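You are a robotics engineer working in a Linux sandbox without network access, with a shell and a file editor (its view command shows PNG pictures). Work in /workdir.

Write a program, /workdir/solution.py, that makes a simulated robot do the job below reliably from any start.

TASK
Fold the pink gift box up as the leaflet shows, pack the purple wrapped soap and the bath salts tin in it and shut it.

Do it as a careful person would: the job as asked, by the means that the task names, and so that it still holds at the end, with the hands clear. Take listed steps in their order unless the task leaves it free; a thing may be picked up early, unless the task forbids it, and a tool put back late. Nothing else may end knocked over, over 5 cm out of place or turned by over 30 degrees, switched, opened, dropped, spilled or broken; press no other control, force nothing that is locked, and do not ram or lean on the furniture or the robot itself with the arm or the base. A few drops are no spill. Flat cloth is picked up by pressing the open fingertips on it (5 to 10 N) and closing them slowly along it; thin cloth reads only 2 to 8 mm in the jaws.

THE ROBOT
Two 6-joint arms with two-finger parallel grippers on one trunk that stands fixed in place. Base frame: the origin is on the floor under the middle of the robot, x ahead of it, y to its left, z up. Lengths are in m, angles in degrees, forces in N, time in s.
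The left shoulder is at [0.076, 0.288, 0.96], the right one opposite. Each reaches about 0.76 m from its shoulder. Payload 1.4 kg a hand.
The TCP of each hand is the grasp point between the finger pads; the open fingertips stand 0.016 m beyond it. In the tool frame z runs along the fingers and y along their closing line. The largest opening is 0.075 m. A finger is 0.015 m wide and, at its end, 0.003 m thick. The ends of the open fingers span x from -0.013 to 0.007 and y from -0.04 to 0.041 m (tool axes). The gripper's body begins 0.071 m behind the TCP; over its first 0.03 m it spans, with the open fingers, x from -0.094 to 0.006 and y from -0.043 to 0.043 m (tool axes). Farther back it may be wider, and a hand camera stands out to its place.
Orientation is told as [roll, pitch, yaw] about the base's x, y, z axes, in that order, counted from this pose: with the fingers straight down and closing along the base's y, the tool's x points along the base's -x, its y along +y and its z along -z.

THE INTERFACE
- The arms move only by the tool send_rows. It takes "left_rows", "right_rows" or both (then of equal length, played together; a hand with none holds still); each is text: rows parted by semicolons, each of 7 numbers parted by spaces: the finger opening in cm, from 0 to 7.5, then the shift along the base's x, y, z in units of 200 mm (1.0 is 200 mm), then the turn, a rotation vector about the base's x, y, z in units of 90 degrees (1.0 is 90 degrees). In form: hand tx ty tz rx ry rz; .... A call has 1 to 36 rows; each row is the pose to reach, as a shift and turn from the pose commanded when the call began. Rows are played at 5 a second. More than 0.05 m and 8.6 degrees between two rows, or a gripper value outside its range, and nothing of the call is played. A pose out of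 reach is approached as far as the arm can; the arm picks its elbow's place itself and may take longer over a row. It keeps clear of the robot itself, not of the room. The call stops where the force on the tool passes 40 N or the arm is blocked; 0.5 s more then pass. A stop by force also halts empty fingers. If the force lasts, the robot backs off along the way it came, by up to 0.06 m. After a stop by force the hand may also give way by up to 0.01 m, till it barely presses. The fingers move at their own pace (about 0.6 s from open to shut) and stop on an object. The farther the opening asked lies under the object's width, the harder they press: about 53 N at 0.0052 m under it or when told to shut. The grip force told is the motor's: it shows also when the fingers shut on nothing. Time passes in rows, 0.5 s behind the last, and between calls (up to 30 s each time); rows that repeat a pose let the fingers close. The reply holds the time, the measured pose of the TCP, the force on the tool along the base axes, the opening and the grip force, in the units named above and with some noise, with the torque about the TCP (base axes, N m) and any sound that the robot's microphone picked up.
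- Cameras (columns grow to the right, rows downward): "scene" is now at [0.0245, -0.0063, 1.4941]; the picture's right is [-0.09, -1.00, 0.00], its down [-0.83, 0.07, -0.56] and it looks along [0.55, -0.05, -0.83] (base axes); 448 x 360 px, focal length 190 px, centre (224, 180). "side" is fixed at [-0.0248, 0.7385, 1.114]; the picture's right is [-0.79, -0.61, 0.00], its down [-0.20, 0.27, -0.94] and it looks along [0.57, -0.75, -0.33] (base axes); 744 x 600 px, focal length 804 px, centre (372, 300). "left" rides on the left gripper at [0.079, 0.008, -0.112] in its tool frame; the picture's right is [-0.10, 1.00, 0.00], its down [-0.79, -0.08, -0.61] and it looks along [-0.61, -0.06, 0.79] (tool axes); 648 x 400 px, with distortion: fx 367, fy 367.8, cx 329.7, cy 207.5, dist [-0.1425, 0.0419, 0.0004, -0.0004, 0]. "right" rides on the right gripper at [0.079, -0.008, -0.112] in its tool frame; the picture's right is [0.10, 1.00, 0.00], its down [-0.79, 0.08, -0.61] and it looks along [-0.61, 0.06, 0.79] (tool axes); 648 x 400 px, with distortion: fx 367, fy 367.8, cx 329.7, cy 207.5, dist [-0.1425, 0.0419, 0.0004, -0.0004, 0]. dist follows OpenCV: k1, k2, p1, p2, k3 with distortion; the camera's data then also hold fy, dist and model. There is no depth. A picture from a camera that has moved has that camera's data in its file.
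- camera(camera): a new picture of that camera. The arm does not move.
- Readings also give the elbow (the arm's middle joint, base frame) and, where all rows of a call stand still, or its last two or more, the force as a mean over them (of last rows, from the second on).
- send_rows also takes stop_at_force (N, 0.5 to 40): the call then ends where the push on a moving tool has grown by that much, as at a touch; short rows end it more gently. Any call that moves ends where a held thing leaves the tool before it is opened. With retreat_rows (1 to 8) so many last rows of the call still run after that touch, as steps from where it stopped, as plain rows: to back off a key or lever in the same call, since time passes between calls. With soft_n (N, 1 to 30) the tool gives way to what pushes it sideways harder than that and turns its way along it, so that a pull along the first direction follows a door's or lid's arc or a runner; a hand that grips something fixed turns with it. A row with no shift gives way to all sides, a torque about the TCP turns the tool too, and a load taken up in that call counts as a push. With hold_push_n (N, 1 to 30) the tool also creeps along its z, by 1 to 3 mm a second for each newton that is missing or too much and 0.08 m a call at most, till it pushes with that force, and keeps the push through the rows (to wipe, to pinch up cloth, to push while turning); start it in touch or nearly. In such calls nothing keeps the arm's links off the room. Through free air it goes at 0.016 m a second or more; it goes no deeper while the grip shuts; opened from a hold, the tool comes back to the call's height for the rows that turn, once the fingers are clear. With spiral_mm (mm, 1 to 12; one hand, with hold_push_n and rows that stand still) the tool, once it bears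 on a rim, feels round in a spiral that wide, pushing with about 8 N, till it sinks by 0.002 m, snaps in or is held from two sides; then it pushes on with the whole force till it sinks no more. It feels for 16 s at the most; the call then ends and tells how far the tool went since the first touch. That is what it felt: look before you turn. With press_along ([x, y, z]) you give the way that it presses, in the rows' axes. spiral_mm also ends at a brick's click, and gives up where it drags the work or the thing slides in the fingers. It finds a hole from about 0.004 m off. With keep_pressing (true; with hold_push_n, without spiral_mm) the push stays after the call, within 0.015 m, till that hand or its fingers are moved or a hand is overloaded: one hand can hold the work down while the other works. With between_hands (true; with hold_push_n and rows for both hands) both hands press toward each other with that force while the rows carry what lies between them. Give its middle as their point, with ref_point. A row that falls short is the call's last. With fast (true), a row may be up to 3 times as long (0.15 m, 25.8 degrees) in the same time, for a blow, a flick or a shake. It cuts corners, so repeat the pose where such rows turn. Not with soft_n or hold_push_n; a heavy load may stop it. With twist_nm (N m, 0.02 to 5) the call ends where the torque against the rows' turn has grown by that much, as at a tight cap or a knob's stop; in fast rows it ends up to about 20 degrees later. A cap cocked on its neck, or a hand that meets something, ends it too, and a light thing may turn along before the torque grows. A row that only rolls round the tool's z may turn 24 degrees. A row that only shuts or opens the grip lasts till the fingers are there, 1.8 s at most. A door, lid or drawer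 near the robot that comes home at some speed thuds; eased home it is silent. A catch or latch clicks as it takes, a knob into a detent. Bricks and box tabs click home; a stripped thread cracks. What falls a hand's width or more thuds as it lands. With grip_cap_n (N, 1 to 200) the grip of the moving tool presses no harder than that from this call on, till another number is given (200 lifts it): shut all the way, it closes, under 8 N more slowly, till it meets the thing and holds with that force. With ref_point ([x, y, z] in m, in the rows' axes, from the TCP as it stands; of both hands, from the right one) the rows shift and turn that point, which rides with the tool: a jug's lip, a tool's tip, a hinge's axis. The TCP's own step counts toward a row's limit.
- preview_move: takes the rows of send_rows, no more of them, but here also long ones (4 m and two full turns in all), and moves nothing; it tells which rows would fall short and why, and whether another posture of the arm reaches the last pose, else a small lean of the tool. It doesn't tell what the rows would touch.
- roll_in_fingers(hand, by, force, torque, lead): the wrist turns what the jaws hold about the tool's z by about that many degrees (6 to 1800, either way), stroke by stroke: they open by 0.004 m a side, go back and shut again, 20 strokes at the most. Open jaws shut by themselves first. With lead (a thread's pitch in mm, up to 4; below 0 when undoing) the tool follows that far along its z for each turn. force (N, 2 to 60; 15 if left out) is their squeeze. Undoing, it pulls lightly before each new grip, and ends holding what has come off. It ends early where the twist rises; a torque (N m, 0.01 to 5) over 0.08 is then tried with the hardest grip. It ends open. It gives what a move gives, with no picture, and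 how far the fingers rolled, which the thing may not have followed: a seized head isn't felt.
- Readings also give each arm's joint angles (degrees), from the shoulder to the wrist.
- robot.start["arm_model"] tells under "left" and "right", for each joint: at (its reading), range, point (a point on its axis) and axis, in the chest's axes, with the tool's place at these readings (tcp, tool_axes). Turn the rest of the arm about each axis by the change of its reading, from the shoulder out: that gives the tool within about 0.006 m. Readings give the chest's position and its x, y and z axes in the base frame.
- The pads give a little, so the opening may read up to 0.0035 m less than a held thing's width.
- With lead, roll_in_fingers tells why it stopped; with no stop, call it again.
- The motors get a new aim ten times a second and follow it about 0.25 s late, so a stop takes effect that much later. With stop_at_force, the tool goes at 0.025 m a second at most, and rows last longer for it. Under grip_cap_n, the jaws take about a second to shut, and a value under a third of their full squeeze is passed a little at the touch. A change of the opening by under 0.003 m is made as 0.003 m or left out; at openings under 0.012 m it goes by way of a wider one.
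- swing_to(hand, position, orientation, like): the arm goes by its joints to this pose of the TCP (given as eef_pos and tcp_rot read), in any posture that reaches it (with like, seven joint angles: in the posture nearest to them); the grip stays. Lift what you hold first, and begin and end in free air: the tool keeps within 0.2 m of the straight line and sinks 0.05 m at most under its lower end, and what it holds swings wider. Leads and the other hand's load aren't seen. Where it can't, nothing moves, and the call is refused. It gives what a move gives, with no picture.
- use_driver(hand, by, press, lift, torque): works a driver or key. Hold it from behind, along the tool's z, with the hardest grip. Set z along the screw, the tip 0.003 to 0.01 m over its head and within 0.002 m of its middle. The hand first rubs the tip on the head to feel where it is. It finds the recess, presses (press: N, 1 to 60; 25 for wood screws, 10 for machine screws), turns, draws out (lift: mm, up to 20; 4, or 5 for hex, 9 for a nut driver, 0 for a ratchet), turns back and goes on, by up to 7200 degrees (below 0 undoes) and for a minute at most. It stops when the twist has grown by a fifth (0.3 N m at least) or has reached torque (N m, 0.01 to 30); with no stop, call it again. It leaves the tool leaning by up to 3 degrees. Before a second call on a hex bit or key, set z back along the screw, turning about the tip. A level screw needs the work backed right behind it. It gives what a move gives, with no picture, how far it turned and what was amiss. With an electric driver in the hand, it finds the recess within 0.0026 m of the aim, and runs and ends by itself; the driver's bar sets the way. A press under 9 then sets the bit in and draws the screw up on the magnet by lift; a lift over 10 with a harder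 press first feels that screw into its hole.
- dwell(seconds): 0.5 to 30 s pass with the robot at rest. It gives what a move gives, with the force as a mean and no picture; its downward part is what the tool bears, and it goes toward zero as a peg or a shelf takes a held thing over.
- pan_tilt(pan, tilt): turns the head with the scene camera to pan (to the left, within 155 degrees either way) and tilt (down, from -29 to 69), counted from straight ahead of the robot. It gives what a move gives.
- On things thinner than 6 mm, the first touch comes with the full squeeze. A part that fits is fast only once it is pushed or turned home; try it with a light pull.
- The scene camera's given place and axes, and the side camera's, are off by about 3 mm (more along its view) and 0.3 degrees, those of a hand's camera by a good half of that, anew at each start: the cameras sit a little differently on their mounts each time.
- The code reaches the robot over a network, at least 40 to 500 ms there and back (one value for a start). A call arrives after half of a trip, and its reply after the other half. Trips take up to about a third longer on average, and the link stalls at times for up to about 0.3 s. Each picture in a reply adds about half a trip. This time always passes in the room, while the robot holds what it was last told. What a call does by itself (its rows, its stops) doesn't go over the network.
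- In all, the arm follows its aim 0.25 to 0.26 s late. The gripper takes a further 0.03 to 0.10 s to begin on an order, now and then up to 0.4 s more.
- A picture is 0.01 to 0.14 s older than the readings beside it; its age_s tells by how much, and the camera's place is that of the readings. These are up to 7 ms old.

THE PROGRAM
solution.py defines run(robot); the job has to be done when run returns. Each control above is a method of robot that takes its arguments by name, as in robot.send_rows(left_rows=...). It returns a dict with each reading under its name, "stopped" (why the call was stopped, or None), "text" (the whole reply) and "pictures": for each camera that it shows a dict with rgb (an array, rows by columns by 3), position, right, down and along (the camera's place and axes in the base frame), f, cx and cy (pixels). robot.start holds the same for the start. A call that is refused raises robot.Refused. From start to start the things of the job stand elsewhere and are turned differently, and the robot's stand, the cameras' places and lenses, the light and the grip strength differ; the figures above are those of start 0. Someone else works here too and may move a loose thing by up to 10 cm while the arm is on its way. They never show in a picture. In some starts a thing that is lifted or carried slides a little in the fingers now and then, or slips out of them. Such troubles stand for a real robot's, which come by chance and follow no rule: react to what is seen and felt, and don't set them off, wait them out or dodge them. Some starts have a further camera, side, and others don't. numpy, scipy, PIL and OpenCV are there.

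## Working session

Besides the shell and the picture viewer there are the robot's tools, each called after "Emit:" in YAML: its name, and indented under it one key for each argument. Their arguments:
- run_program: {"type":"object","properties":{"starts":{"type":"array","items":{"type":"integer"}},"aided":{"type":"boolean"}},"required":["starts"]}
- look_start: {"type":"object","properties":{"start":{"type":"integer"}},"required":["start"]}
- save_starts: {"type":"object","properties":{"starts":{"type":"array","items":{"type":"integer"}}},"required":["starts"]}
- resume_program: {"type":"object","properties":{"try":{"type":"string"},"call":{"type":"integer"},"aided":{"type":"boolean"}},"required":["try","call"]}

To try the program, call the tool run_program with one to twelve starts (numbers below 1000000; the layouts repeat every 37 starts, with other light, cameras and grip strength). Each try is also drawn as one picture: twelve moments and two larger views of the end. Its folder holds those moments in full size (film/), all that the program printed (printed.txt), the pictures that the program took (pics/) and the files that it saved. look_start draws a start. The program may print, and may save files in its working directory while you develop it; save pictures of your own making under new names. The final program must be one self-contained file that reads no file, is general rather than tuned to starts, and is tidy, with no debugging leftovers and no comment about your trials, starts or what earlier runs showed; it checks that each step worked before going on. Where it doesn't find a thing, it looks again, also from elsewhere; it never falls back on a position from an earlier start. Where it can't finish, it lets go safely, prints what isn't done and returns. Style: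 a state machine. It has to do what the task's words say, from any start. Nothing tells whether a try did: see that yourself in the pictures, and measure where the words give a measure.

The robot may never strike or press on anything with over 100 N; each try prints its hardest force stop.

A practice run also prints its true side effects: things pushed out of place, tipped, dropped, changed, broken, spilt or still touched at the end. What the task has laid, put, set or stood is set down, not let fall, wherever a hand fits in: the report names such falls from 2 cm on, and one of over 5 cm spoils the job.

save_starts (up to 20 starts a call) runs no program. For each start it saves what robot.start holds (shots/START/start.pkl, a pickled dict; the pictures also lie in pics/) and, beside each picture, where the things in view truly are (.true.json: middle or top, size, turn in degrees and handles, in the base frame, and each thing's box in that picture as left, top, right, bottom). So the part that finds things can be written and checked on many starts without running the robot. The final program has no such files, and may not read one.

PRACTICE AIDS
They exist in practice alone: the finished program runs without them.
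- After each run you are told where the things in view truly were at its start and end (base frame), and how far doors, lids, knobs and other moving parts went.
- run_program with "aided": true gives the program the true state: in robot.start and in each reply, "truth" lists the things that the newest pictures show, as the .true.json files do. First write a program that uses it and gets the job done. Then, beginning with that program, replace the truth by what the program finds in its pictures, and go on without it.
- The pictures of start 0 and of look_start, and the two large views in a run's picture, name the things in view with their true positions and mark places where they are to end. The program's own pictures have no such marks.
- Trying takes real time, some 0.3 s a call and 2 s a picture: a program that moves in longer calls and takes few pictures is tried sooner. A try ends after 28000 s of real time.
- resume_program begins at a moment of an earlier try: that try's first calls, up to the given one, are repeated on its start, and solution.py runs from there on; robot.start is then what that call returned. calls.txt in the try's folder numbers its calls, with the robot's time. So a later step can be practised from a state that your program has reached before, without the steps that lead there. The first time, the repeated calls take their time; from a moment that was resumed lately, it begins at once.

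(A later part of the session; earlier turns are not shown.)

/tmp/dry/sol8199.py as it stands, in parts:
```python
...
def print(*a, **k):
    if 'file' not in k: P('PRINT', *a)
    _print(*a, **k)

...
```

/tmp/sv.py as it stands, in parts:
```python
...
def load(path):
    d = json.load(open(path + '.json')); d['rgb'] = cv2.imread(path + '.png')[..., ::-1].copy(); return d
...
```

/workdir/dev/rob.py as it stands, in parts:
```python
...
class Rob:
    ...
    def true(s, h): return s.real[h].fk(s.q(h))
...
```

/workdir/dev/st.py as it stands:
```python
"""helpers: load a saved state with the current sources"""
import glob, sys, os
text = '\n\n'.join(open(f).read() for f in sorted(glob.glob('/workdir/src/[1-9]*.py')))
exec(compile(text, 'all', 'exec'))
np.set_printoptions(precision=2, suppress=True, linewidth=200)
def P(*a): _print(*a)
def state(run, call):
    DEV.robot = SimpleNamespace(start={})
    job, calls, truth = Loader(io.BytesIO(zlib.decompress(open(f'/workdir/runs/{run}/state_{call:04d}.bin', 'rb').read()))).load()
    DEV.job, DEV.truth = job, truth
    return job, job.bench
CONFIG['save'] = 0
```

```bash
cd /workdir; sed -n 1,330p src/70_skills.py
```

```text
# ---------------------------------------------------------------- holding and moving the box
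# A skill gives plans: the ways of its worker and its holder, then those of later steps that should suit the same place.
# An option o has a flip (which finger is the inner one), a tilt along its crease and a place y (mm) on it.

FLIPS = (1, -1)
TILTS = (-30, -15, 0, 15, 30)


def astride(H, o, plane, point, at=TIP):
    """The tool in a plane that stands on the crease H, with its point at on point (mm outward + 1j mm upward)."""
    F, tilt = bend(plane)[:3, :3], way(o.tilt)
    z, y = -(tilt.real * F[:, 0] + tilt.imag * F[:, 1]), o.flip * F[:, 2]
    R = H[:3, :3] @ np.array([np.cross(y, z), y, z]).T
    return frame(R, apply(H, np.array([point.real, o.y, point.imag]) * MM) - R @ at)


def inner_tip(o, opening):
    return TIP + EY * o.flip * opening / 2


def tip_at(R, point):
    return frame(R, point - R @ TIP)


@functools.cache
def postures():
    return [(lean, turn(np.radians(lean) * np.array([d.real, d.imag, 0])) @ turn(EZ * roll) @ DOWN)
            for lean in (0, 14, 28, 40, 52) for d in way(np.arange(16 if lean else 1) * 22.5) for roll in np.arange(12) * np.pi / 6]


def fingertip_options():
    """Orientations, in the box's frame, for pushing with the shut fingertips."""
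    return [SimpleNamespace(R=R, cost=lean / 300) for lean, R in postures()]


def side_options(sides, places, tilts=(-40, -20, 0, 20, 40)):
    """Grips on side walls. Places and tilts count toward the lid."""
    options = choices(side=sides, flip=FLIPS, tilt=tilts, y=places)
    for o in options:
        o.cost, rearward = abs(o.tilt) / 200, CREASES[o.side][1, 1]
        o.tilt, o.y = o.tilt * rearward, o.y * rearward
    return options


def flat_options(places, cost=0.0):
    """Holds with both fingertips on card that lies on the table, at these places along the box."""
    options = choices(side=[None], roll=range(0, 360, 30), lean=(-40, -20, 0, 20, 40), y=places)
    for o in options:
        o.cost = cost + abs(o.lean) / 150
    return options


def on_side(box, o):
    return astride(box.hinge(o.side), o, box.angle[o.side], 30 * way(box.angle[o.side]))


def on_flat(box, o):
    R = box.place[:3, :3] @ turn(EZ * np.radians(o.roll)) @ turn(EY * np.radians(o.lean)) @ DOWN
    return tip_at(R, box.point(0, o.y, 1.5))


def hold_ways(options, boxes, opening=0.026):
    """Ways to take hold of the box, to keep it while it passes through these states, and to let go."""
    def trace(o):
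        poses = [(on_side if o.side else on_flat)(box, o) for box in boxes]
        o.support = apply(poses[0], TIP)
        return [backed(pose, 0.045) if o.side else raised(pose, 0.06) for pose in (poses[0], poses[-1])] + poses

    return Ways(options, trace, [boxes[0], boxes[-1], *boxes], opening, touch=(*SIDES, 'base', 'lid'))


def press_on(bench, o, opening, force):
    bench.approach(o.arm, raised(on_flat(bench.box, o), 0.06), opening)
    o.arm.go(raised(on_flat(bench.box, o), 0.01), step=0.015)
    o.arm.go(on_flat(bench.box, o), Key(push=-force * EZ), step=0.004)


def take_hold(bench, o, pose_on, opening=0.028):
    bench.approach(o.arm, backed(pose_on(bench.box, o), 0.045), opening)
    o.arm.go(pose_on(bench.box, o), step=0.012, hold=1)
    o.arm.settle(1, 0.0015)
    o.arm.go(Key(opening=0.0), hold=3)


def let_go(arm, opening=0.022, distance=0.05):
    arm.go(Key(opening=opening, push=NONE), hold=2, grip_cap_n=200)
    arm.go(arm.chain.way_out(arm.aim(), distance), step=0.015)


def trimmed(trim, arm):
    """What to add to a push, so that the fingertip gets nearer to its aim than it did with this trim."""
    return np.clip(trim + arm.miss() * [120, 120, 300], -4, 4)


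def servo(arm, key):
    """Moves to a key, and trims its push till the fingertip is there."""
    trim = NONE
    for _ in range(5):
        arm.go(key._replace(push=key.push + trim), step=0.004)
        if np.linalg.norm(arm.miss()) < 0.003:
            break
        trim = trimmed(trim, arm)


class Carry:
    """Slides the box over the table, by a side wall or, while it is flat, under the open fingertips."""

    @staticmethod
    def grips(box):
        sides = [name for name in SIDES if box.angle[name] > 60]
        if sides:
            return hold_ways(side_options(sides, (0,), np.arange(-40, 41, 20) - box.angle['base'] / 2), [box])
        return hold_ways(flat_options((0,)), [box], 0.075)

    @staticmethod
    @contextlib.contextmanager
    def following(bench, arm):
        """Takes it that the box goes with the hand, however far that gets."""
        held = inv(arm.pose()) @ bench.box.place
        try:
            yield arm.aim()
        finally:
            bench.box = bench.box.at(levelled(arm.pose() @ held))

    def do(self, bench, o):
        arm = o.arm
        if o.side:
            take_hold(bench, o, on_side)
            with self.following(bench, arm) as pose:
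                arm.go(*(raised(move @ pose, 0.003) for move in o.moves), o.moves[-1] @ pose, step=0.015, turn_step=3.5, carrying=True)
            let_go(arm)
        else:
            press_on(bench, o, 0.075, 9)
            with self.following(bench, arm) as pose:
                drags = np.diff([apply(move @ pose, TIP) for move in o.moves], axis=0)
                arm.go(*(Key(move @ pose, push=-9 * EZ + 3 * drag / (np.linalg.norm(drag) + 0.003))
                         for move, drag in zip(o.moves[1:], drags)), step=0.012, turn_step=2.5, hold=1)
            arm.go(Key(arm.pose(), push=-4 * EZ), Key(push=NONE), raised(arm.pose(), 0.07), step=0.015)


# ---------------------------------------------------------------- folding

class Stroke:
    """Pins the card with one fingertip and folds a flap with the other.

    A low flap is pinched by its edge, and rises as the hand leans. It springs back by more than half, but after a stroke
    or two it is steep enough to slide on the pad, and the closing finger sweeps it over.
    """
    # Length of the flap, places along it, and how far it must go over in order to rest where it should.
    FLAPS = {'side': (51.2, (-36, -12, 12, 36), 145), 'wing': (43.4, (-12, 0, 12), 166), 'flap': (42.4, (-24, 0, 24), 108)}
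    # The hand's outward lean (its dip) when the outer fingertip grazes the table, and when it is beyond the table's edge.
    GRAZE, BEYOND = 2.8, 8
    PATIENCE = 14

    def __init__(self, name):
        self.name, self.label = name, f'fold the {name}'
        self.length, self.places, self.top = self.FLAPS[name.split()[-1]]

    def edge(self, angle, behind):
        """The flap's edge as seen from a pin that is so far behind the crease (mm outward + 1j mm upward)."""
        return (self.length - 1.5j) * way(angle) + behind - 1.5j

    def behind(self, angle, opening):
        return opening - self.edge(angle, 0).real

    @staticmethod
    def rest(angle):
        """Where a flap comes to rest that was folded so far."""
        return 0.62 * (angle - 10)

    def lift(self, start, dip, most, behind):
        """Steps of the flap's angle, the hand's lean and its opening (mm), while the edge sticks to the pad."""
        angles = np.linspace(start, start + 75, 151)
        edges = self.edge(angles, behind)
        leans = np.degrees(np.angle(edges) - np.arcsin(np.clip((edges[0] * way(dip)).imag / np.abs(edges), -1, 1)))
        return np.c_[angles, leans, (edges * way(-leans)).real][leans <= most][::-10][::-1]

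    def sweep(self, start, most, behind):
        """The same while the edge slides up the pad, till at last the fingertip bears on the flap's back."""
        steps = []
        for angle in np.linspace(start, self.top, int(max(self.top - start, 0) / 5) + 2):
            lean = np.clip(angle - 80, 0, most)
            opening = (self.edge(angle, behind) * way(-lean)).real
            if angle > 90 + lean:
                opening = (behind * way(angle).imag + 1.5 + 1.5 * way(angle).real) / way(angle - lean).imag
            if steps and (opening < 7 or angle > 90 + lean and abs(opening * way(lean) - behind) < 13):
                break
            steps.append((angle, lean, opening))
        return np.array(steps)

    def pinned(self, box):
        """The box once the pin has pressed the card onto the table."""
        return box.bent({'lid': 0, 'base': box.angle['base'] + box.angle['lid']}) if parent(self.name) == 'lid' else box

    def pin(self, box):
        return -23 * EZ - 4 * box.hinge(self.name)[:3, 0]

    def key(self, box, o, lean, opening, height=0, wider=0):
        pose = astride(box.hinge(self.name), o, 90 + lean, -o.behind - 0.3 * wider + 1.5j, inner_tip(o, (opening + wider) * MM))
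        return Key(backed(pose, height * MM), (opening + wider) * MM)

    def opened(self, box, o, height=0):
        """The open hand astride the flap."""
        opening = self.edge(box.angle[self.name], o.behind).real
        return self.key(box, o, -o.dip, opening, height, min(74.5 - opening, 18))

    def hovering(self, box, o):
        return self.opened(box, o, 32 + self.edge(box.angle[self.name], 0).imag)

    def plans(self, bench):
        box, mosts = self.pinned(bench.box), (20, 28, 36, 44)
        start, H = box.angle[self.name], box.hinge(self.name)
        in_vain = [o for name, angle, o in bench.strokes if name == self.name and angle > start - 2]
        behind, dips = min(52, self.behind(start, 64)), (0,) if start > 20 else (self.GRAZE, self.BEYOND)
        paths = {(dip, most): self.sweep(start, most, behind) if start > 25 else self.lift(start, dip, most, behind)
                 for dip in dips for most in mosts}

        def trace(o):
            o.behind, path = behind, paths[o.dip, o.most]
            gain = self.rest(path[-1, 0]) - start
            o.cost = abs(o.tilt) / 150 + abs(o.y) / 500 + o.most / 1000 + 0.5 * (o.dip == self.GRAZE and start < 12)
            o.cost += (self.top - path[-1, 0]) / 60 if start > 25 else np.interp(gain, (2, 5, 9, 17), (3, 0.6, 0.3, 0))
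            o.cost += sum(0.12 * (o.dip == old.dip == self.GRAZE) + 0.05 * (o.flip == old.flip) + 0.03 * (o.y == old.y) for old in in_vain)
            pin, near, far = (apply(H, np.array([(x - behind, o.y + y, 0) for y in (-7, 7)]) * MM) for x in (0, 60, 76))
            o.support = [pin.mean(0), far.mean(0)] if o.dip == self.GRAZE else pin
            if o.dip == self.BEYOND:
                o.void = near
            return [self.hovering(bench.box, o).pose, *(self.key(box, o, *path[i, 1:]).pose for i in (0, len(path) // 2, -1))]

        return [[Ways(choices(flip=FLIPS, tilt=TILTS, y=self.places, dip=dips, most=mosts), trace, [bench.box, box, box, box], 0.065,
                      skip=family(self.name) | {parent(self.name)}, press=self.pin(box))]]

    def felt(self, box, o):
        """The hand's lean, and how far its pin is behind the crease (mm), as the arm's readings have them."""
        pose = inv(box.hinge(self.name)) @ o.arm.pose()
        return np.degrees(np.arctan2(pose[0, 2], -pose[2, 2])), -apply(pose, inner_tip(o, o.arm.width()))[0] / MM

    def pin_down(self, box, o, aim):
        """Sets the pin on the card. A grazing fingertip is trimmed till it is on the table, yet light enough to slide."""
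        arm, lean = o.arm, -o.dip
        arm.go(self.opened(box, o, 8)._replace(push=NONE), step=0.015, hold=1)
        arm.settle(1, 0.002)
        arm.contact = inner_tip(o, arm.opening)
        arm.go(self.opened(box, o), Key(push=self.pin(box)), step=0.004)
        o.behind += np.clip(self.felt(box, o)[1] - o.behind, -6, 7)
        NOTE('down', self, o, box)
        for _ in range(4 if o.dip == self.GRAZE else 0):
            error = aim - self.felt(box, o)[0]
            if abs(error) > 0.6:
                lean += np.clip(error, -0.9, 0.9)
                arm.go(self.key(box, o, lean, arm.opening / MM))
        return lean

    def squeeze(self, box, o, steps, **options):
        """Moves through steps of lean and opening while the pad bears on the edge with a force that the pin can hold."""
        o.arm.contact = inner_tip(o, steps[0][1] * MM)
        keys = [self.key(box, o, lean, opening)._replace(opening=(opening - 7) * MM) for lean, opening in steps]
        o.arm.go(*keys, step=0.02, turn_step=8, grip_cap_n=10, **options)

    def do(self, bench, o):
        arm = o.arm
        bench.approach(arm, *self.hovering(bench.box, o)[:2])
        box, start = self.pinned(bench.box), bench.box.angle[self.name]
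        bench.strokes.append((self.name, start, o))
        lean = self.pin_down(box, o, bench.random.uniform(-1.9, -1.3))
        bench.expect({self.name: start}, high=50)
        if start < 42:
            self.squeeze(box, o, [(lean, self.edge(start if o.dip else 52, o.behind).real)], hold=4 if o.dip else 7)
            NOTE('seize', self, o, box)
        if start >= 42 or not o.dip and arm.width() / MM < self.edge(48, o.behind).real:
            path = self.sweep(max(start, 65), o.most, o.behind)
            arm.contact = inner_tip(o, path[:, 2].mean() * MM)
            arm.go(*(self.key(box, o, *step) for step in path[:, 1:]), step=0.02, turn_step=8, hold=2, grip_cap_n=200)
        else:
            o.behind = np.clip(self.behind(start, arm.width() / MM), o.behind - 5, o.behind + 5)
            path = self.lift(start, o.dip, o.most, o.behind)
            self.squeeze(box, o, path[1:, 1:], hold=1)
        top, lean, opening = path[-1]
        NOTE(f'top {top:.0f}', self, o, box)
        bench.expect({self.name: max(start, self.rest(top))}, high=20)
        bench.rig.wait(15 if top > self.top - 15 else 4)
        back = np.linspace((lean, opening), (min(lean, 12), min(self.edge(start, o.behind).real + 15, 74)), 7)[1:]
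        arm.go(*(self.key(box, o, *step) for step in back), Key(push=NONE), self.key(box, o, *back[-1], 70))


class Ear:
    """One hand holds the opposite side, or else pins the card, while the other turns an ear in."""
    PATIENCE = 6

    def __init__(self, name, top):
        self.name, self.top, self.label = name, top, f'fold the {name}'

    def on_ear(self, box, o, angle=None):
        angle = box.angle[self.name] if angle is None else angle
        return astride(box.hinge(self.name), o, angle, 44 * way(angle))

    def plans(self, bench):
        box, up = bench.box, np.sign(bench.box.hinge(self.name)[2, 1])
        angles = np.linspace(box.angle[self.name], self.top, 6)

        def trace(o):
            poses = [self.on_ear(box, o, angle) for angle in angles]
            # The finger that ends between the ear and the side needs room there, and more if its broad half is toward the crease.
            broad = poses[0][:3, 0] @ (box.hinge(self.name) @ bend(angles[0]))[:3, 0] > 0
            from_crease = 44 + 26 / np.tan(np.radians(o.tilt * up)) - (15 if broad else 6.5)
            o.cost = abs(o.tilt * up - 85) / 100 + float(shortfall((from_crease * way(self.top).imag - 9) / 3))
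            return [backed(poses[0], 0.045), *poses]

        worker = Ways(choices(flip=FLIPS, tilt=up * np.array([55, 65, 75, 85, 95, 105, 115]), y=[3 * up]), trace, [box] * 7, 0.02,
                      skip=(self.name, parent(self.name)))
        holds = side_options([opposite(parent(self.name))], (-25, 0, 20)) + flat_options((0, 200), 0.45)
        return [[worker, hold_ways(holds, [box])]]

    def do(self, bench, o, holder):
        if holder.side:
            take_hold(bench, holder, on_side)
        else:
            press_on(bench, holder, 0.028, 12)
        take_hold(bench, o, self.on_ear, 0.024)
        box, rest = bench.box, 0.56 * self.top
        bench.expect({self.name: rest}, high=20)
        o.arm.go(*(self.on_ear(box, o, angle) for angle in np.linspace(box.angle[self.name], self.top, 30)[1:]), hold=1)
        bench.rig.wait(15)
        o.arm.go(*(self.on_ear(box, o, angle) for angle in np.linspace(self.top, rest, 12)[1:]))
        let_go(o.arm, 0.02)
        let_go(holder.arm)


def tuck_in(arm, pose_at):
    """Squeezes the rolled front wall, which brings its tabs over their slots, and drags them in with the sliding pads."""
```

```bash
cd /workdir; sed -n 330,560p src/70_skills.py
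```

```text
    """Squeezes the rolled front wall, which brings its tabs over their slots, and drags them in with the sliding pads."""
    for height in (24, 12, 24, 8, 22):
        arm.go(Key(pose_at(height), 0.018, NONE), step=0.004, hold=1, grip_cap_n=200)
        arm.go(Key(opening=0.0), hold=5)
        if arm.width() < 0.012:
            before = arm.pose()[2, 3]
            arm.go(Key(push=-20 * EZ), hold=1)
            for force in (16, 10, 6):
                arm.go(Key(), hold=3, grip_cap_n=force)
            arm.go(Key(arm.pose(), push=NONE))
            if arm.pose()[2, 3] < before - 0.006:
                return


class RollFront:
    """Raises the front wall and rolls it over the ears, in one sweep of a fingertip.

    A step is the inner fingertip's place (mm), the hand's plane, its opening (mm) and its push, all round the front crease.
    """
    label, PATIENCE = 'roll the front wall in', 7
    ROLLED = dict(zip(FRONT, (90, 76, 103)))
    SPRUNG = [dict(zip(FRONT, (wall, curl, curl))) for wall in (25, 47, 68) for curl in (5, 28, 52, 85)]
    NARROWING = (-25 + 24j, 90, 25, 0), (-19 + 24j, 90, 18, 0)

    @staticmethod
    def curled(box):
        return box.angle['wall top'] + box.angle['inner wall'] > 70

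    @staticmethod
    def over(curl, nearer=0):
        reach, opening = (np.interp(curl, (0, 45, 105, 120, 150), values) for values in ((36, 36, 36, 37, 44), (0, 55, 55, 52, 37)))
        return 51.1j + 6.7 * way(90 + curl / 2) + (reach - nearer - 3j) * way(90 + curl), 90, opening, 5j * way(90 + curl)

    @staticmethod
    def cupping(wall, off=0, back=0):
        """The outer fingertip is behind a curled wall, and the inner one on the curl."""
        plane = max(45, wall - 12)
        outer = (np.interp(wall - plane, (3, 12), (44, 37)) - (3 + off) * 1j) * way(wall) + back * way(plane)
        return outer + (48 + off) * way(plane + 90), plane, 45 + off, 2.5j * way(wall) * (not off)

    def steps(self, box):
        """The steps that get behind the wall, those that raise it most of the way, and those that bring its top over."""
        wall = box.angle['front wall']
        if self.curled(box):
            return ([self.cupping(wall, 6, back) for back in (50, 20, 0)], [self.cupping(a) for a in np.linspace(wall, 78, 5)],
                    [self.cupping(a) for a in (84, 91)])
        # A top that has been bent before gives way sooner than the wall, so it is pushed nearer to its crease.
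        curl, nearer = max(box.angle['wall top'] + box.angle['inner wall'], 0), 14 * (wall > 25)
        spot = 51.1 + 6.7 * way(curl / 2) + (32.2 - nearer - 3j) * way(curl)
        up = [(spot * way(a), 55 + 35 * max(0, a - 30) / 60, 0, 2.2j * way(a + curl)) for a in range(15, 91, 15)]
        return ([(point, 55, 0, 0) for point in (150 + 60j, 135 + 40j, 115 + 14j, 88 + 8j)], up[:5],
                up[5:] + [self.over(a, nearer * min(1, 1.7 - a / 75)) for a in np.linspace(curl + 15, 90, 6)])

    @staticmethod
    def key(H, o, point, plane, opening, push):
        pose = astride(H, o, plane, point, inner_tip(o, (opening + 3) * MM))
        return Key(pose, opening * MM, H[:3, :3] @ [np.real(push), 0, np.imag(push)])

    def plans(self, bench):
        box, (under, up, over) = bench.box, self.steps(bench.box)
        sweep = [under[0], under[-1], up[2], over[0], self.over(60), self.over(105), (-10 + 10j, 90, 7, 0)]

        def trace(o):
            o.cost = abs(o.tilt) / 60 + abs(o.y) / 150
            return [self.key(box.hinge('front wall'), o, *step).pose for step in sweep]

        worker = Ways(choices(flip=FLIPS, tilt=TILTS, y=(-30, -15, 0, 15, 30)), trace, [box] * len(sweep), 0.045,
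                      skip=(*FRONT, *FRONT_EARS, 'base'))
        holds = side_options(SIDES, (0, 10, 20))
        for o in holds:
            o.cost += max(72 - box.angle[opposite(o.side)], 0) / 8 * (box.angle[opposite(o.side)] < box.angle[o.side])
        rolling = [box.bent({**dict.fromkeys(SIDES + FRONT_EARS, 89), **dict(zip(FRONT, (90, curl, 8)))}) for curl in (0, 15, 30, 55, 90)]
        return [[worker, hold_ways(holds, [box, box.bent({'base': 10}), *rolling])]]

    def do(self, bench, o, holder):
        """The held side leans out, so that the rising wall gets under its ear, and is then stood up for the roll."""
        def place():
            return levelled(other.pose() @ inv(other.aim()) @ offset @ box.place)

        def keys(*steps):
            return [self.key(box.at(place()).hinge('front wall'), o, *step) for step in steps]

        arm, other, curled = o.arm, holder.arm, self.curled(bench.box)
        take_hold(bench, holder, on_side)
        bench.box = bench.box.bent({holder.side: 85 if curled else 73})
        other.go(Key(on_side(bench.box, holder), push=-2 * EZ), step=0.005)
        bench.approach(arm, *self.key(bench.box.hinge('front wall'), o, *self.steps(bench.box)[0][0])[:2])
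        box, level, offset = bench.box, other.aim(), other.aim() @ inv(other.pose())
        under, up, over = self.steps(box)
        bench.expect({**self.ROLLED, **dict.fromkeys(FRONT_EARS + SIDES, 88)},
                     *({**dict.fromkeys(FRONT_EARS + SIDES, 77), **front} for front in self.SPRUNG),
                     {name: box.angle[name] for name in FRONT + FRONT_EARS + SIDES}, low=-10, high=10)
        under = keys(*under[1:])
        if box.angle['front wall'] < 20:
            other.go(box.bent({'base': 10}).frames['base'] @ inv(box.frames['base']) @ level, turn_step=3, hold=1)
        arm.go(*under, step=0.012)
        other.go(level, Key(push=-10 * EZ), turn_step=3)
        arm.go(*keys(*up), step=0.008)
        other.go(on_side(box.bent({holder.side: 89}), holder) @ inv(on_side(box, holder)) @ level, turn_step=3)
        arm.go(*keys(*over), step=0.008, hold=1)
        if arm.miss() @ box.place[:3, 1] > 0.012 + 0.013 * curled:
            raise Setback('the front wall is stuck')
        for curl in (105, 120, 135, 150):
            for push in (-5j, -1.5 - 5j, -2.5 - 8j, -2.5 - 8j, -3.5 - 11j, -3.5 - 11j, -4.5 - 14j, -5.5 - 17j):
                arm.go(*keys((*self.over(curl)[:3], push if curl < 130 else 1j * push.imag)), step=0.008, hold=1)
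                short = -arm.miss()[2]
                if short < 0.005:
                    break
                arm.go(*keys((*self.over(curl - 25)[:3], -1.5 - 2j)), step=0.008)
            if short > 0.009:
                raise Setback('the front wall does not get over the ears')
        arm.go(*keys(*self.NARROWING), step=0.004, hold=1)
        bench.box = bench.box.at(place())
        tuck_in(arm, lambda height: LockFront.pose(bench.box, o, -3.4 + height * 1j))
        let_go(arm, 0.03, 0.085)
        let_go(other)


class LockFront:
    """Presses on the rolled wall till its tabs are home. While they have not clicked, it is squeezed first."""
    label, PATIENCE = 'click the front wall home', 7

    @staticmethod
    def pose(box, o, point):
        return astride(box.hinge('front wall'), o, 90, point)

    def plans(self, bench):
        def trace(o):
            o.cost, o.support = abs(o.tilt) / 50, bench.box.point(0, -67, 0)
            return [self.pose(bench.box, o, -4 + height * 1j) for height in (90, 55, 12)]

        return [[Ways(choices(flip=FLIPS, tilt=TILTS, y=[0]), trace, [bench.box] * 3, 0.03, skip=FRONT + FRONT_EARS)]]

    def do(self, bench, o):
        def pose(point):
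            return self.pose(bench.box, o, point)

        arm, across = o.arm, bench.box.place[:3, 1]
        bench.approach(arm, pose(-4 + 90j), 0.036)
        bench.expect(dict.fromkeys(FRONT, 90), RollFront.ROLLED, *RollFront.SPRUNG, low=-20, high=20)
        if bench.rig.clicks < 2:
            arm.go(pose(-4 + 60j), pose(-3.4 + 24j), step=0.012, hold=1)
            arm.settle()
            tuck_in(arm, lambda height: pose(-3.4 + height * 1j))
            bench.box = bench.box.at(shift((apply(arm.pose(), TIP) - bench.box.point(0, -68.1, 0)) @ across * across) @ bench.box.place)
            arm.go(Key(opening=0.024), hold=2, grip_cap_n=200)
        arm.go(pose(-4 + 74j), step=0.015, hold=1)
        arm.go(Key(opening=0.0), hold=3)
        arm.go(pose(-5 + 57j), step=0.005, hold=1)
        arm.settle()
        arm.go(pose(-5 + 53j), step=0.003)
        for force in (10, 20):
            arm.go(Key(push=-force * EZ), hold=2)
        arm.go(Key(push=NONE), pose(-5 + 100j))
        bench.pressed += 1


class RaiseBack:
    """Folds the back wall up by pinning the lid and tipping the rest over onto it. The lid stays flat for its own folds."""
    label, PATIENCE = 'fold the back wall up', 7

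    @staticmethod
    def tipped(box, angle):
        return box.bent({'base': angle, 'back wall': 0, 'lid': 0})

    def pushing(self, box, o, angle, off=0):
        R = box.place[:3, :3] @ turn(-EX * np.radians(0.4 * angle)) @ o.R
        return tip_at(R, self.tipped(box, angle).behind('front wall', 0, -107.5, off))

    @staticmethod
    def pinning(box, o, height=0):
        return tip_at(box.place[:3, :3] @ o.R, box.point(0, 200, 1.5 + height, 'lid'))

    def plans(self, bench):
        box = bench.box
        angles = np.linspace(box.angle['base'] + box.angle['back wall'], 90, 5)

        def pin(o):
            o.support = box.point(0, 200, 0)
            return [self.pinning(box, o, 60), self.pinning(self.tipped(box, 90), o)]

        worker = Ways(fingertip_options(), lambda o: [self.pushing(box, o, angles[0], 25), *(self.pushing(box, o, a) for a in angles)],
                      [self.tipped(box, a) for a in (angles[0], *angles)], 0.0, touch=FRONT)
        return [[worker, Ways(fingertip_options()[::2], pin, [box, self.tipped(box, 90)], 0.0, touch=('lid',))]]

    def do(self, bench, o, holder):
        arm, other = o.arm, holder.arm
        bench.approach(other, self.pinning(bench.box, holder, 60), 0.0)
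        box = bench.box
        start = box.angle['base'] + box.angle['back wall']
        states = [box.bent({'back wall': box.angle['back wall'] * t, 'lid': box.angle['lid'] * t}) for t in (1, 0.7, 0.4, 0)]
        other.go(self.pinning(box, holder, 8), step=0.02)
        other.go(*(self.pinning(state, holder) for state in states), Key(push=-15 * EZ), step=0.005)
        bench.box = self.tipped(box, start)
        bench.approach(arm, self.pushing(box, o, start, 25), 0.0)
        box = bench.box
        bench.fixed['back wall'] = 0
        bench.expect({'base': 50, 'lid': 1}, {'base': 0, 'back wall': 40, 'lid': 3}, low=-20, high=20)

        def key(angle):
            return Key(self.pushing(box, o, angle), push=self.tipped(box, angle).frames['base'][:3, 1] * (1 + 5 * angle / 90))

        arm.go(*(key(angle) for angle in np.linspace(start, 90, 10)), step=0.01)
        servo(arm, key(91))
        bench.rig.wait(25)
        arm.go(*(Key(self.pushing(box, o, angle), push=NONE) for angle in (80, 65, 50, 40)), self.pushing(box, o, 40, 30), step=0.01)
        other.go(Key(push=NONE), self.pinning(box, holder, 60), step=0.02)


class SetDown:
    """Stands the tipped box on its base again."""
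    label, PATIENCE = 'stand the box on its base', 5

    @staticmethod
    def states(box, count):
        return [box.bent({'base': box.angle['base'] * (1 - t), 'back wall': box.angle['base'] * t}) for t in np.linspace(0, 1, count)]

    def plans(self, bench):
        return [[hold_ways(side_options(SIDES, (-20, 0), (-45, -35, -25, -15)), self.states(bench.box, 3))]]

    def do(self, bench, o):
        take_hold(bench, o, on_side)
        states = self.states(bench.box, 8)
        bench.fixed['base'], bench.box = 0, states[-1]
        bench.expect({name: bench.box.angle[name] for name in ('back wall', 'lid')}, states[0].angle, low=-20, high=10)
        o.arm.go(*(on_side(state, o) for state in states[1:]), turn_step=3, hold=1)
        let_go(o.arm)
```

```bash
cd /workdir; cat src/50_planner.py; cat /tmp/sv.py; cat dev/shuts.py
```

```text
# ---------------------------------------------------------------- planning
# "Room" is a clearance on a common scale: 1 where it is ample, 0 where none is left.

# The cost of having no way at all: for the step in hand, and for a later one, before which the box can still be moved.
DEAREST = 9, 2


def shortfall(room):
    """What it costs to have only this much room."""
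    return np.where(room > 0, np.maximum(1 - room, 0) ** 2 + 0.03 * np.maximum(2.5 - room, 0), np.inf)


def card_room(box, poses, opening, touch=(), skip=()):
    """Per pose, the room between the hand and the card. The fingertips may meet the panels in touch."""
    def need(z, touched):
        return np.where(touched, np.interp(z, (-0.06, -0.015, 0), (0.005, -0.002, -0.008)), np.interp(z, (-0.06, 0), (0.007, 0.002)))

    keep, touched = (np.isin(RIM.panel, [PANELS.index(name) for name in names]) for names in (set(PANELS) - set(skip), touch))
    local = (box.rim[keep] - poses[:, None, :3, 3]) @ poses[:, :3, :3]
    spare = (hand_distance(local, opening) - HALF_CARD * MM - need(local[..., 2], touched[keep])).min(1)
    hand = np.vstack(hand_parts(round(opening, 3)))
    points = apply(poses, hand)
    for name in {'base', 'back wall', 'lid', 'front wall', *SIDES} - set(skip):
        spare = np.minimum(spare, (box.block(name).distance(points) - need(hand[:, 2], name in touch)).min(1))
    return spare / 0.006


class Ways:
    """The ways in which a hand might do its part, cheapest first.

    trace gives an option's tool poses, one for each of boxes; with no boxes, these poses do not move with the box. It also
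    sets the option's cost, and may set its support (one or two points that must have the table under them), its void (two
    that must not), its errand (poses elsewhere, which shun must keep clear of) and the hand that it is for.
    press is a force (N) that the hand should be able to exert.
    """

    def __init__(self, options, trace, boxes, opening, touch=(), skip=(), ignore=(), press=NONE, shun=None):
        poses, room = np.array([trace(option) for option in options]), np.full(len(options), 9.0)
        for k, box in enumerate(boxes):
            left = room > 0
            if left.any():
                room[left] = np.minimum(room[left], card_room(box, poses[left, k], opening, touch, skip))
        cost = shortfall(room) + np.array([option.cost for option in options])
        order = np.argsort(cost)[:np.isfinite(cost).sum()]
        self.options, self.poses, self.cost = [options[i] for i in order], poses[order], cost[order]
        self.opening, self.ignore, self.press, self.shun, self.still = opening, ignore, press, shun, not boxes
        self.hands = np.array([getattr(option, 'hand', '') for option in self.options])
        self.support, self.void = (np.reshape([np.broadcast_to(getattr(option, name, anywhere), (2, 3)) for option in self.options], (-1, 2, 3))
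                                   for name, anywhere in (('support', 2 * EX), ('void', -2 * EX)))


class Shape:
    """An arm in one posture, as an obstacle to the other."""

    def __init__(self, arm, joints, opening):
        (points,), radii = arm.chain.body(joints, round(opening, 3))
        self.tool, self.opening = arm.chain.poses(joints)[0], opening
        self.centres, self.radii = points[radii > 0], radii[radii > 0]

    def room(self, arm, joints, opening):
        points, radii = arm.chain.body(joints, round(opening, 3))
        to_arm = (np.linalg.norm(points[:, :, None] - self.centres, axis=-1) - self.radii).min(-1)
        to_hand = hand_distance(apply(inv(self.tool), points), self.opening)
        return (np.minimum(to_hand - 0.003, to_arm - 0.014) - radii).min(1) / 0.02


class Planner:
    """Knows the furniture. Picks the ways to work, the places for the box and the paths through free air."""
    CORE = patch((-0.04, 0.04), (-0.03, 0.085))

    def __init__(self, rig, table, leaflet, tray):
        self.arms, self.random = rig.arms, np.random.default_rng(0)
        self.edge, self.table = table, Block(table, (0, -2, -0.06), (2, 2, 0))
        slope = leaflet @ frame(turn(EY * np.arctan2(LEAFLET.back, LEAFLET.height)))
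        self.things = {'leaflet': Block(slope, (0, -LEAFLET.width / 2, -0.1),
                                        (0.2, LEAFLET.width / 2, np.hypot(LEAFLET.back, LEAFLET.height))),
                       'tray': Block(tray, (*-TRAY / 2, 0), (*TRAY / 2, 0.026)),
                       # A nook with a basket on its roof stands on the table's far left corner.
                       'roof': Block(table, (0.37, leaflet[1, 3], 0.29), (1, 1, 0.6)),
                       'wall': Block(table, (0.41, leaflet[1, 3] + 0.56, 0), (1, 1, 0.6))}

    def inland(self, points):
        return apply(inv(self.edge), points)[..., 0]

    def clearance(self, arm, joints, opening, touching=True, ignore=()):
        """Per posture, the room between an arm and the robot and the furniture. Touching fingers may meet the table."""
        points, radii = arm.chain.body(joints, round(opening, 3))
        fingers = np.r_[np.vstack(hand_parts(round(opening, 3)))[:, 2] > -0.045, np.zeros((radii > 0).sum(), bool)]
        from_column = np.linalg.norm(points[:, :-6, :2] - arm.chain.point[0, :2], axis=-1) - radii[:-6]
        rooms = [(from_column - 0.1) / 0.03, (self.table.distance(points) - radii - 0.003 + fingers * touching) / 0.012]
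        rooms += [(block.distance(points) - radii - 0.005) / 0.02
                  for block in (TRUNK, SHELF, *(self.things[name] for name in self.things if name not in ignore))]
        return np.min([room.min(1) for room in rooms], 0)

    def picks(self, ways, arm, moved):
        """The best of the ways for one arm, were the box moved by this much."""
        footing = np.minimum(self.inland(apply(moved, ways.support)) - 0.008, -0.004 - self.inland(apply(moved, ways.void))).min(1) / 0.008
        left = np.flatnonzero((footing > 0) & (ways.hands != OTHER[arm.hand]))
        if not len(left):
            return []
        poses = ways.poses[left] if ways.still else moved @ ways.poses[left]
        joints, ease = (v.reshape(*poses.shape[:2], -1) for v in arm.chain.ease(poses.reshape(-1, 4, 4)))
        room = np.where(np.abs(np.diff(joints, axis=1)).max((1, 2), initial=0) < 1.8, ease.min((1, 2)), -1)
        cost = ways.cost[left] + shortfall(footing[left] + 0.2)
        order = np.argsort(cost + shortfall(room))[:min((room > 0).sum(), 24)]
        if not len(order):
            return []
        clear = self.clearance(arm, joints[order].reshape(-1, 6), ways.opening, True, ways.ignore).reshape(len(order), -1)
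        cost = cost[order] + shortfall(np.minimum(room[order], clear.min(1)))
        if ways.shun:
            errands = inv(moved) @ np.concatenate([ways.options[i].errand for i in left[order]])
            cost += shortfall(card_room(ways.shun, errands, ways.opening).reshape(len(order), -1).min(1))
        if ways.press.any():
            far = arm.chain.yields(joints[order].reshape(-1, 6), moved[:3, :3] @ ways.press, TIP)[1].reshape(len(order), -1)
            cost += 0.6 * np.maximum(far[:, 1:].mean(1) / MOST_LEAD - 0.7, 0)
        return [SimpleNamespace(**{**vars(ways.options[left[i]]), 'cost': c}, arm=arm, poses=poses[i], joints=joints[i])
                for c, i in sorted(zip(cost, order)) if np.isfinite(c)]

    def best(self, roles, moved=np.eye(4), bound=np.inf):
        """Cost and picks for a worker alone, or for a worker and a holder that keep clear of each other."""
        best = bound, None
        for hand, arm in self.arms.items():
            workers = self.picks(roles[0], arm, moved)
            if not workers or workers[0].cost >= best[0]:
                continue
            if len(roles) == 1:
                best = workers[0].cost, workers[:1]
                continue
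            for holder in self.picks(roles[1], self.arms[OTHER[hand]], moved):
                rivals = [worker for worker in workers[:10] if worker.cost + holder.cost < best[0]]
                if rivals:
                    room = Shape(holder.arm, holder.joints[-1], roles[1].opening).room(
                        arm, np.concatenate([worker.joints for worker in rivals]), roles[0].opening)
                    cost = shortfall(room.reshape(len(rivals), -1).min(1)) + [holder.cost + worker.cost for worker in rivals]
                    if cost.min() < best[0]:
                        best = cost.min(), [rivals[cost.argmin()], holder]
        return best if best[1] else (np.inf, None)

    def stations(self, box):
        """A grid of moves of the box, the cell that leaves it be, and how much room it has in each cell."""
        x, y, yaw = *box.place[:2, 3], heading(box.place)
        dx, dy = np.arange(-15, 16) * 0.02, np.arange(-14, 15) * 0.04
        dx = dx[(dx == 0) | (np.abs(self.inland(box.place[:3, 3]) + dx - 0.15) < 0.14)]
        dy = dy[(dy == 0) | (np.abs(y + dy - 0.08) < 0.28)]
        moves = np.array([[[lying(x + a, y + b, yaw + c) @ inv(box.place) for c in range(0, 360, 15)] for b in dy] for a in dx])
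        here, flat = (np.abs(dx).argmin(), np.abs(dy).argmin(), 0), moves.reshape(-1, 4, 4)
        points = apply(flat, box.rim[::2])
        room = np.min([block.distance(points).min(1) for block in (TRUNK, SHELF, *self.things.values())], 0) / 0.02 - 0.3
        room = np.minimum(room, self.inland(apply(flat @ box.place, self.CORE)).min(1) / 0.01).reshape(moves.shape[:3])
        return moves, here, np.where(room >= min(room[here], 0), np.maximum(room, 0.05), -1)

    def carries(self, grips, moves, here, fit):
        """Per cell, the cost of getting the box there; and a function that gives the first leg of that way."""
        cells, links, turning = np.arange(fit.size).reshape(fit.shape), [], any(o.side for o in grips.options)
        free, holds = np.flatnonzero(fit > 0), list(itertools.product(self.arms.values(), range(len(grips.options))))
        steps = [d for d in itertools.product((-1, 0, 1), repeat=3) if d > (0, 0, 0) and (turning or not d[2])]
        nearby = [np.roll(np.pad(cells, [(1, 1), (1, 1), (0, 0)], constant_values=-1), d, (0, 1, 2))[1:-1, 1:-1].ravel() for d in steps]
        for n, (arm, i) in enumerate(holds, 1):
            joints, room, moved = np.zeros((fit.size + 1, 6)), np.full(fit.size + 1, -1.0), moves.reshape(-1, 4, 4)[free]
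            joints[free], room[free] = arm.chain.ease(moved @ grips.poses[i, -1])
            room[free] = np.minimum(room[free], np.maximum(self.inland(apply(moved, grips.support[i])).min(1) / 0.01, 0.4))
            near = np.flatnonzero(room > 0.3)
            if len(near):
                room[near] = np.minimum(room[near], self.clearance(arm, joints[near], grips.opening))
            near = np.flatnonzero(room > 0.3)
            cramped = np.clip(0.3 - arm.chain.ease(moves.reshape(-1, 4, 4)[near] @ grips.poses[i, 0])[1], 0, 3)
            links.append((near, near + n * fit.size, 0.06 + 0.3 * cramped + (grips.cost[i] + shortfall(room[near])) / 6))
            for d, others in zip(steps, nearby):
                a = near[(room[others[near]] > 0.3) & (np.abs(joints[near] - joints[others[near]]).max(1) < 0.6)]
                tight = shortfall(np.minimum(fit.flat[a], fit.flat[others[a]]))
                links.append((a + n * fit.size, others[a] + n * fit.size, 0.006 * np.linalg.norm(d) + 0.1 * tight))
        size = fit.size * (len(holds) + 1)
        starts, ends, lengths = map(np.concatenate, zip(*links or [(free[:0],) * 3]))
        cost, before = dijkstra(coo_matrix((lengths, (starts, ends)), (size, size)), False, cells[here], True)

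        def first_leg(cell):
            nodes = [cell]
            while before[nodes[0]] >= 0:
                nodes.insert(0, before[nodes[0]])
            leg = list(itertools.takewhile(lambda node: node >= fit.size, nodes[1:]))
            arm, i = holds[leg[0] // fit.size - 1]
            return SimpleNamespace(**vars(grips.options[i]), arm=arm, moves=[moves.reshape(-1, 4, 4)[node % fit.size] for node in leg])

        return cost[:fit.size], first_leg

    def station(self, box, wishes, grips, bound):
        """The wish that costs least once the box is moved for it, and the first leg of that move; or Nones if none is under bound."""
        moves, here, fit = self.stations(box)
        way_there, first_leg = self.carries(grips, moves, here, fit)
        way_there = np.where(way_there > 0, way_there + 0.3 * shortfall(fit.ravel()), np.inf)
        floors, best = [[min(sum(ways.cost.min(initial=9) for ways in roles) + 0.05, most) for roles, most in zip(wish.plans, DEAREST)]
                        for wish in wishes], None
        for cell in np.argsort(way_there):
            hopes = [way_there[cell] + wish.wear + sum(floor) for wish, floor in zip(wishes, floors)]
            if min(hopes) + 0.15 >= bound:
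                break
            for wish, floor, total in zip(wishes, floors, hopes):
                for roles, least, most in zip(wish.plans, floor, DEAREST):
                    if total < bound:
                        total += min(self.best(roles, moves.reshape(-1, 4, 4)[cell], bound - total + least)[0], most) - least
                if total < bound:
                    bound, best = total, (wish, cell)
        return (best[0], first_leg(best[1])) if best else (None, None)

    def free_room(self, arm, joints, opening, boxes):
        return self.rooms(arm, joints, opening, boxes).min(0)

    def rooms(self, arm, joints, opening, boxes):
        """Per posture, the room that an arm has to its limits, the furniture, the other arm and the box in any of these states."""
        poses, other = arm.chain.poses(joints), self.arms[OTHER[arm.hand]]
        (solved, ease), (points, radii) = arm.chain.ease(poses), arm.chain.body(joints, round(opening, 3))
        rooms = [np.where(np.abs(solved - joints).max(1) < 0.01, ease + 0.5, -1), self.clearance(arm, joints, opening, False),
                 Shape(other, other.goal, other.opening).room(arm, joints, opening)]
        for box in boxes:
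            blocks = [box.block(name) for name in PANELS]
            rooms += [card_room(box, poses, opening) / 2.5]
            rooms += [(block.distance(points[:, radii > 0]) - radii[radii > 0]).min(1) / 0.015 for block in blocks]
            if arm.load is not None:
                rooms += [arm.load.distance((box.rim - poses[:, None, :3, 3]) @ poses[:, :3, :3]).min(1) / 0.008]
                rooms += [block.distance(apply(poses, arm.load.grid(3))).min(1) / 0.008 for block in (*blocks, *self.things.values())]
        return np.array([*rooms[:3], np.min(rooms[3:], 0)])

    def path(self, arm, pose, opening, boxes):
        """Postures along a way through free air to a pose. It may be tight only near an end that is tight in the same way."""
        start, (end, home) = arm.goal, arm.chain.solve([pose, HOME[arm.hand]])[0]
        at_ends = self.rooms(arm, np.array([start, end]), opening, boxes) - 0.05

        def routes():
            yield ()
            for a, b in ((0.035, 0), (0.04, 0.04), (0.08, 0.08), (0.02, 0.1), (0.1, 0.02), (0.14, 0.14)):
                yield arm.chain.solve([raised(arm.aim(), a), raised(pose, b)])[0]
            for a, b in ((0.05, 0.05), (0.12, 0.05), (0.05, 0.12)):
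                yield arm.chain.solve([backed(arm.aim(), a), backed(pose, b)])[0]
            for _ in range(120):
                via = start + np.sort(self.random.random(2))[:, None] * (end - start)
                via[:, :5] += (home - via)[:, :5] * self.random.uniform(0, 0.8)
                yield via + self.random.normal((0, -0.15, -0.1, 0, 0, 0), 0.15, (2, 6))

        def judged(via, fineness):
            path = np.concatenate([np.linspace(a, b, fineness * (int(np.abs(b - a) @ [10, 10, 10, 5, 5, 4]) + 2) + 1)[1:]
                                   for a, b in zip([start, *via], [*via, end])])
            far = np.linalg.norm(arm.chain.poses(path)[:, None, :3, 3] - [arm.aim()[:3, 3], pose[:3, 3]], axis=-1)
            rooms = self.rooms(arm, path, opening, boxes)
            return SimpleNamespace(path=path[fineness - 1::fineness], rooms=rooms.min(1),
                                   spare=(rooms - np.minimum((at_ends[:, None] + 6 * far).min(-1), 1)).min())

        best = None
        for via in routes():
            if not best or judged(via, 1).spare > best.spare + 0.03:
                best = max(filter(None, (best, judged(via, 4))), key=lambda route: route.spare)
            if best.spare > -0.05:
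                break
        if np.any(best.rooms < np.minimum(at_ends.min(1) - 0.4, 0)):
            raise Setback(f'no clear way for the {arm.hand} arm')
        return best.path
exec(open('/workdir/dev/st.py').read())
import json
def load(path):
    d = json.load(open(path + '.json')); d['rgb'] = cv2.imread(path + '.png')[..., ::-1].copy(); return d
for n in sys.argv[1:]:
    pic = load(n); view = View(pic, camera_pose(pic))
    table, a = find_table(view); leaflet, b = find_leaflet(view, table); view.hide(leaflet_corners(leaflet), 1); tray, c = find_tray(view, table)
    fit = find_box(view, Box(np.eye(4)), table)
    P(n[-25:], f'{a:.2f} {b:.2f} {c:.2f}', table[:2, 3], leaflet[:2, 3], tray[:2, 3], fit_text(fit), est_box(fit.box))
import re,glob,sys,math
full='full' in sys.argv
for d in sorted(sum((glob.glob(f'/workdir/runs/{p}*') for p in sys.argv[1:]),[])):
    try: L=open(d+'/out.txt').read().split('\n')
    except: continue
    idx=[i for i,l in enumerate(L) if 'WORK shut' in l]
    for n,i in enumerate(idx[:4]):
        st={}
        tr=[l for l in L[:i] if ' TRUE ' in l]
        if not tr: continue
        t=tr[-1]
        for k,v in re.findall(r'(\w+)=(-?[\d.]+)',t): st[k]=float(v)
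        p0=[int(x) for x in re.search(r'TRUE\s+(\S+)',t)[1].split(',')]; yaw=float(re.search(r'yaw (\S+)',t)[1]); p=p0
        bk=(-math.sin(math.radians(yaw)),math.cos(math.radians(yaw)))
        head=f"{d.split('/')[-1]:11} {n} @{L[i].split()[0][1:]} {L[i].split('|')[1].split()[0][0]} {st.get('bw',0):.0f}/{st.get('lid',0):.0f}/{st.get('flap',0):.0f} w{st.get('lw',0):.0f},{st.get('rw',0):.0f}"; rows=[]; end=''
        for l in L[i+1:]:
            if ' TRUE ' in l or 'WORK' in l: end='END '+' '.join(re.findall(r'(?:bw|lid|flap)=\S+',l)); break
            m=re.search(r'\]\s+(\w+):(\d+) (\w) miss (\S+) w(\d+) (?:p (\S+))?',l)
            if not m: continue
            for a,v in re.findall(r'(\w+)=(-?[\d.]+)',l): st[a]=float(v)
            q=re.search(r'F \S+ (\d+,-?\d+,7\d\d)',l)
            if q: p=[int(x) for x in q[1].split(',')]
            ms=[int(x) for x in m[4].split(',')]; pu=[int(x) for x in (m[6] or '0,0,0').split(',')]
            rows.append((m[1],int(m[5])>50,round(ms[0]*bk[0]+ms[1]*bk[1]),ms[2],round((p[0]-p0[0])*bk[0]+(p[1]-p0[1])*bk[1]),st.get('bw',0),st.get('lid',0),st.get('flap',0),round(pu[0]*bk[0]+pu[1]*bk[1]),pu[2],m[2]))
        f=lambda r:f"m{r[2]},{r[3]} b{r[4]} {r[5]:.0f}/{r[6]:.0f}/{r[7]:.0f}"
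        if full:
            print(head)
            for r in rows: print(f"   {r[0]}:{r[10]} {'H' if r[1] else 'w'} p{r[8]},{r[9]}", f(r), end='\n' if r[1] or r[0] != 'bend' else ' ')
            print(end); continue
        H=[r for r in rows if r[1]]; S=[r for r in H if r[0]=='bend']
        if not S: print(head, end); continue
        j=H.index(S[0]); e=max(k for k,r in enumerate(H) if r[0]=='bend')
        print(head,'|',f(H[j-1]),'|',len(S),f(S[-1]),'|',f(H[e+1]) if len(H)>e+1 else '',end)
```

```bash
cd /workdir; ls runs/106_start61/pics | head; ls shots | wc -l; cat dev/st.py; ls shots/3700 shots/3700/pics; python3 -c "
import json;print(json.load(open('shots/3700/pics/000_scene.true.json')))" | cut -c1-1500
```

```text
000_left.json
000_left.png
000_right.json
000_right.png
000_scene.json
000_scene.png
000_side.json
000_side.png
004_scene.json
004_scene.png
74
"""helpers: load a saved state with the current sources"""
import glob, sys, os
text = '\n\n'.join(open(f).read() for f in sorted(glob.glob('/workdir/src/[1-9]*.py')))
exec(compile(text, 'all', 'exec'))
np.set_printoptions(precision=2, suppress=True, linewidth=200)
def P(*a): _print(*a)
def state(run, call):
    DEV.robot = SimpleNamespace(start={})
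    job, calls, truth = Loader(io.BytesIO(zlib.decompress(open(f'/workdir/runs/{run}/state_{call:04d}.bin', 'rb').read()))).load()
    DEV.job, DEV.truth = job, truth
    return job, job.bench
CONFIG['save'] = 0
shots/3700:
pics
start.pkl

shots/3700/pics:
000_left.json
000_left.png
000_left.true.json
000_right.json
000_right.png
000_right.true.json
000_scene.json
000_scene.png
000_scene.true.json
000_side.json
000_side.png
000_side.true.json
{'time_s': 0.0, 'things': [{'name': 'pink gift box', 'centre': [0.462, 0.098, 0.721], 'size': [0.163, 0.143, 0.003], 'yaw': -14.0, 'tilt': 0, 'foot_top_z': [0.72, 0.723], 'box': [188, 132, 226, 168]}, {'name': 'purple wrapped soap', 'centre': [0.556, -0.25, 0.734], 'size': [0.084, 0.052, 0.02], 'yaw': -80.0, 'tilt': 0, 'foot_top_z': [0.724, 0.744], 'box': [269, 128, 289, 140]}, {'name': 'pink gift box inside', 'top': [0.463, 0.1, 0.723], 'size': [0.136, 0.106], 'yaw': -14.0}, {'name': 'bath salts tin', 'centre': [0.47, -0.258, 0.734], 'size': [0.056, 0.056, 0.021], 'yaw': -84.0, 'tilt': 0, 'foot_top_z': [0.724, 0.745], 'box': [276, 143, 289, 155]}, {'name': 'pink gift box left lid wing', 'centre': [0.414, 0.308, 0.721], 'handles': [[0.401, 0.323, 0.721]], 'moves': 'turns', 'axis': [0.23, 0.97, 0.0], 'pivot': [0.432, 0.301, 0.721], 'now': 0.0, 'shut_open': [90.0, 0.0], 'box': [153, 150, 176, 161]}, {'name': 'pink gift box left back ear', 'centre': [0.381, 0.218, 0.721], 'handles': [[0.396, 0.237, 0.721]], 'moves': 'turns', 'axis': [0.97, -0.23, 0.0], 'pivot': [0.373, 0.19, 0.721], 'now': 0.0, 'shut_open': [90.0, 0.0], 'box': [174, 157, 188, 169]}, {'name': 'pink gift box lid flap', 'centre': [0.527, 0.367, 0.721], 'handles': [[0.53, 0.381, 0.721]], 'moves': 'turns', 'axis': [0.97, -0.23, 0.0], 'pivot': [0.522, 0.347, 0.721], 'now': 0.0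, 'shut_open': [90.0, 0.0], 'box': [145, 125, 164, 148]}, {'name': 'pink gift box lid', 'centre': [0.507, 0.282, 0.721], 'moves': 'turns', 'axis
```

Emit:
save_starts:
  starts: [5001,5002,5003,5004,5005,5006,5007,5008,5009,5010,5011,5012,5013,5014,5015,5016,5017,5018,5019,5020]

```text
shots/5001: start.pkl, pics/000_scene.true.json, pics/000_right.true.json, pics/000_left.true.json, pics/000_side.true.json
shots/5002: start.pkl, pics/000_scene.true.json, pics/000_right.true.json, pics/000_left.true.json, pics/000_side.true.json
shots/5003: start.pkl, pics/000_scene.true.json, pics/000_right.true.json, pics/000_left.true.json, pics/000_side.true.json
shots/5004: start.pkl, pics/000_scene.true.json, pics/000_right.true.json, pics/000_left.true.json, pics/000_side.true.json
shots/5005: start.pkl, pics/000_scene.true.json, pics/000_right.true.json, pics/000_left.true.json, pics/000_side.true.json
shots/5006: start.pkl, pics/000_scene.true.json, pics/000_right.true.json, pics/000_left.true.json, pics/000_side.true.json
shots/5007: start.pkl, pics/000_scene.true.json, pics/000_right.true.json, pics/000_left.true.json, pics/000_side.true.json
shots/5008: start.pkl, pics/000_scene.true.json, pics/000_right.true.json, pics/000_left.true.json, pics/000_side.true.json
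shots/5009: start.pkl, pics/000_scene.true.json, pics/000_right.true.json, pics/000_left.true.json, pics/000_side.true.json
shots/5010: start.pkl, pics/000_scene.true.json, pics/000_right.true.json, pics/000_left.true.json, pics/000_side.true.json
shots/5011: start.pkl, pics/000_scene.true.json, pics/000_right.true.json, pics/000_left.true.json, pics/000_side.true.json
shots/5012: start.pkl, pics/000_scene.true.json, pics/000_right.true.json, pics/000_left.true.json, pics/000_side.true.json
shots/5013: start.pkl, pics/000_scene.true.json, pics/000_right.true.json, pics/000_left.true.json, pics/000_side.true.json
shots/5014: start.pkl, pics/000_scene.true.json, pics/000_right.true.json, pics/000_left.true.json, pics/000_side.true.json
shots/5015: start.pkl, pics/000_scene.true.json, pics/000_right.true.json, pics/000_left.true.json, pics/000_side.true.json
shots/5016: start.pkl, pics/000_scene.true.json, pics/000_right.true.json, pics/000_left.true.json, pics/000_side.true.json
shots/5017: start.pkl, pics/000_scene.true.json, pics/000_right.true.json, pics/000_left.true.json, pics/000_side.true.json
shots/5018: start.pkl, pics/000_scene.true.json, pics/000_right.true.json, pics/000_left.true.json, pics/000_side.true.json
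shots/5019: start.pkl, pics/000_scene.true.json, pics/000_right.true.json, pics/000_left.true.json, pics/000_side.true.json
shots/5020: start.pkl, pics/000_scene.true.json, pics/000_right.true.json, pics/000_left.true.json, pics/000_side.true.json
```

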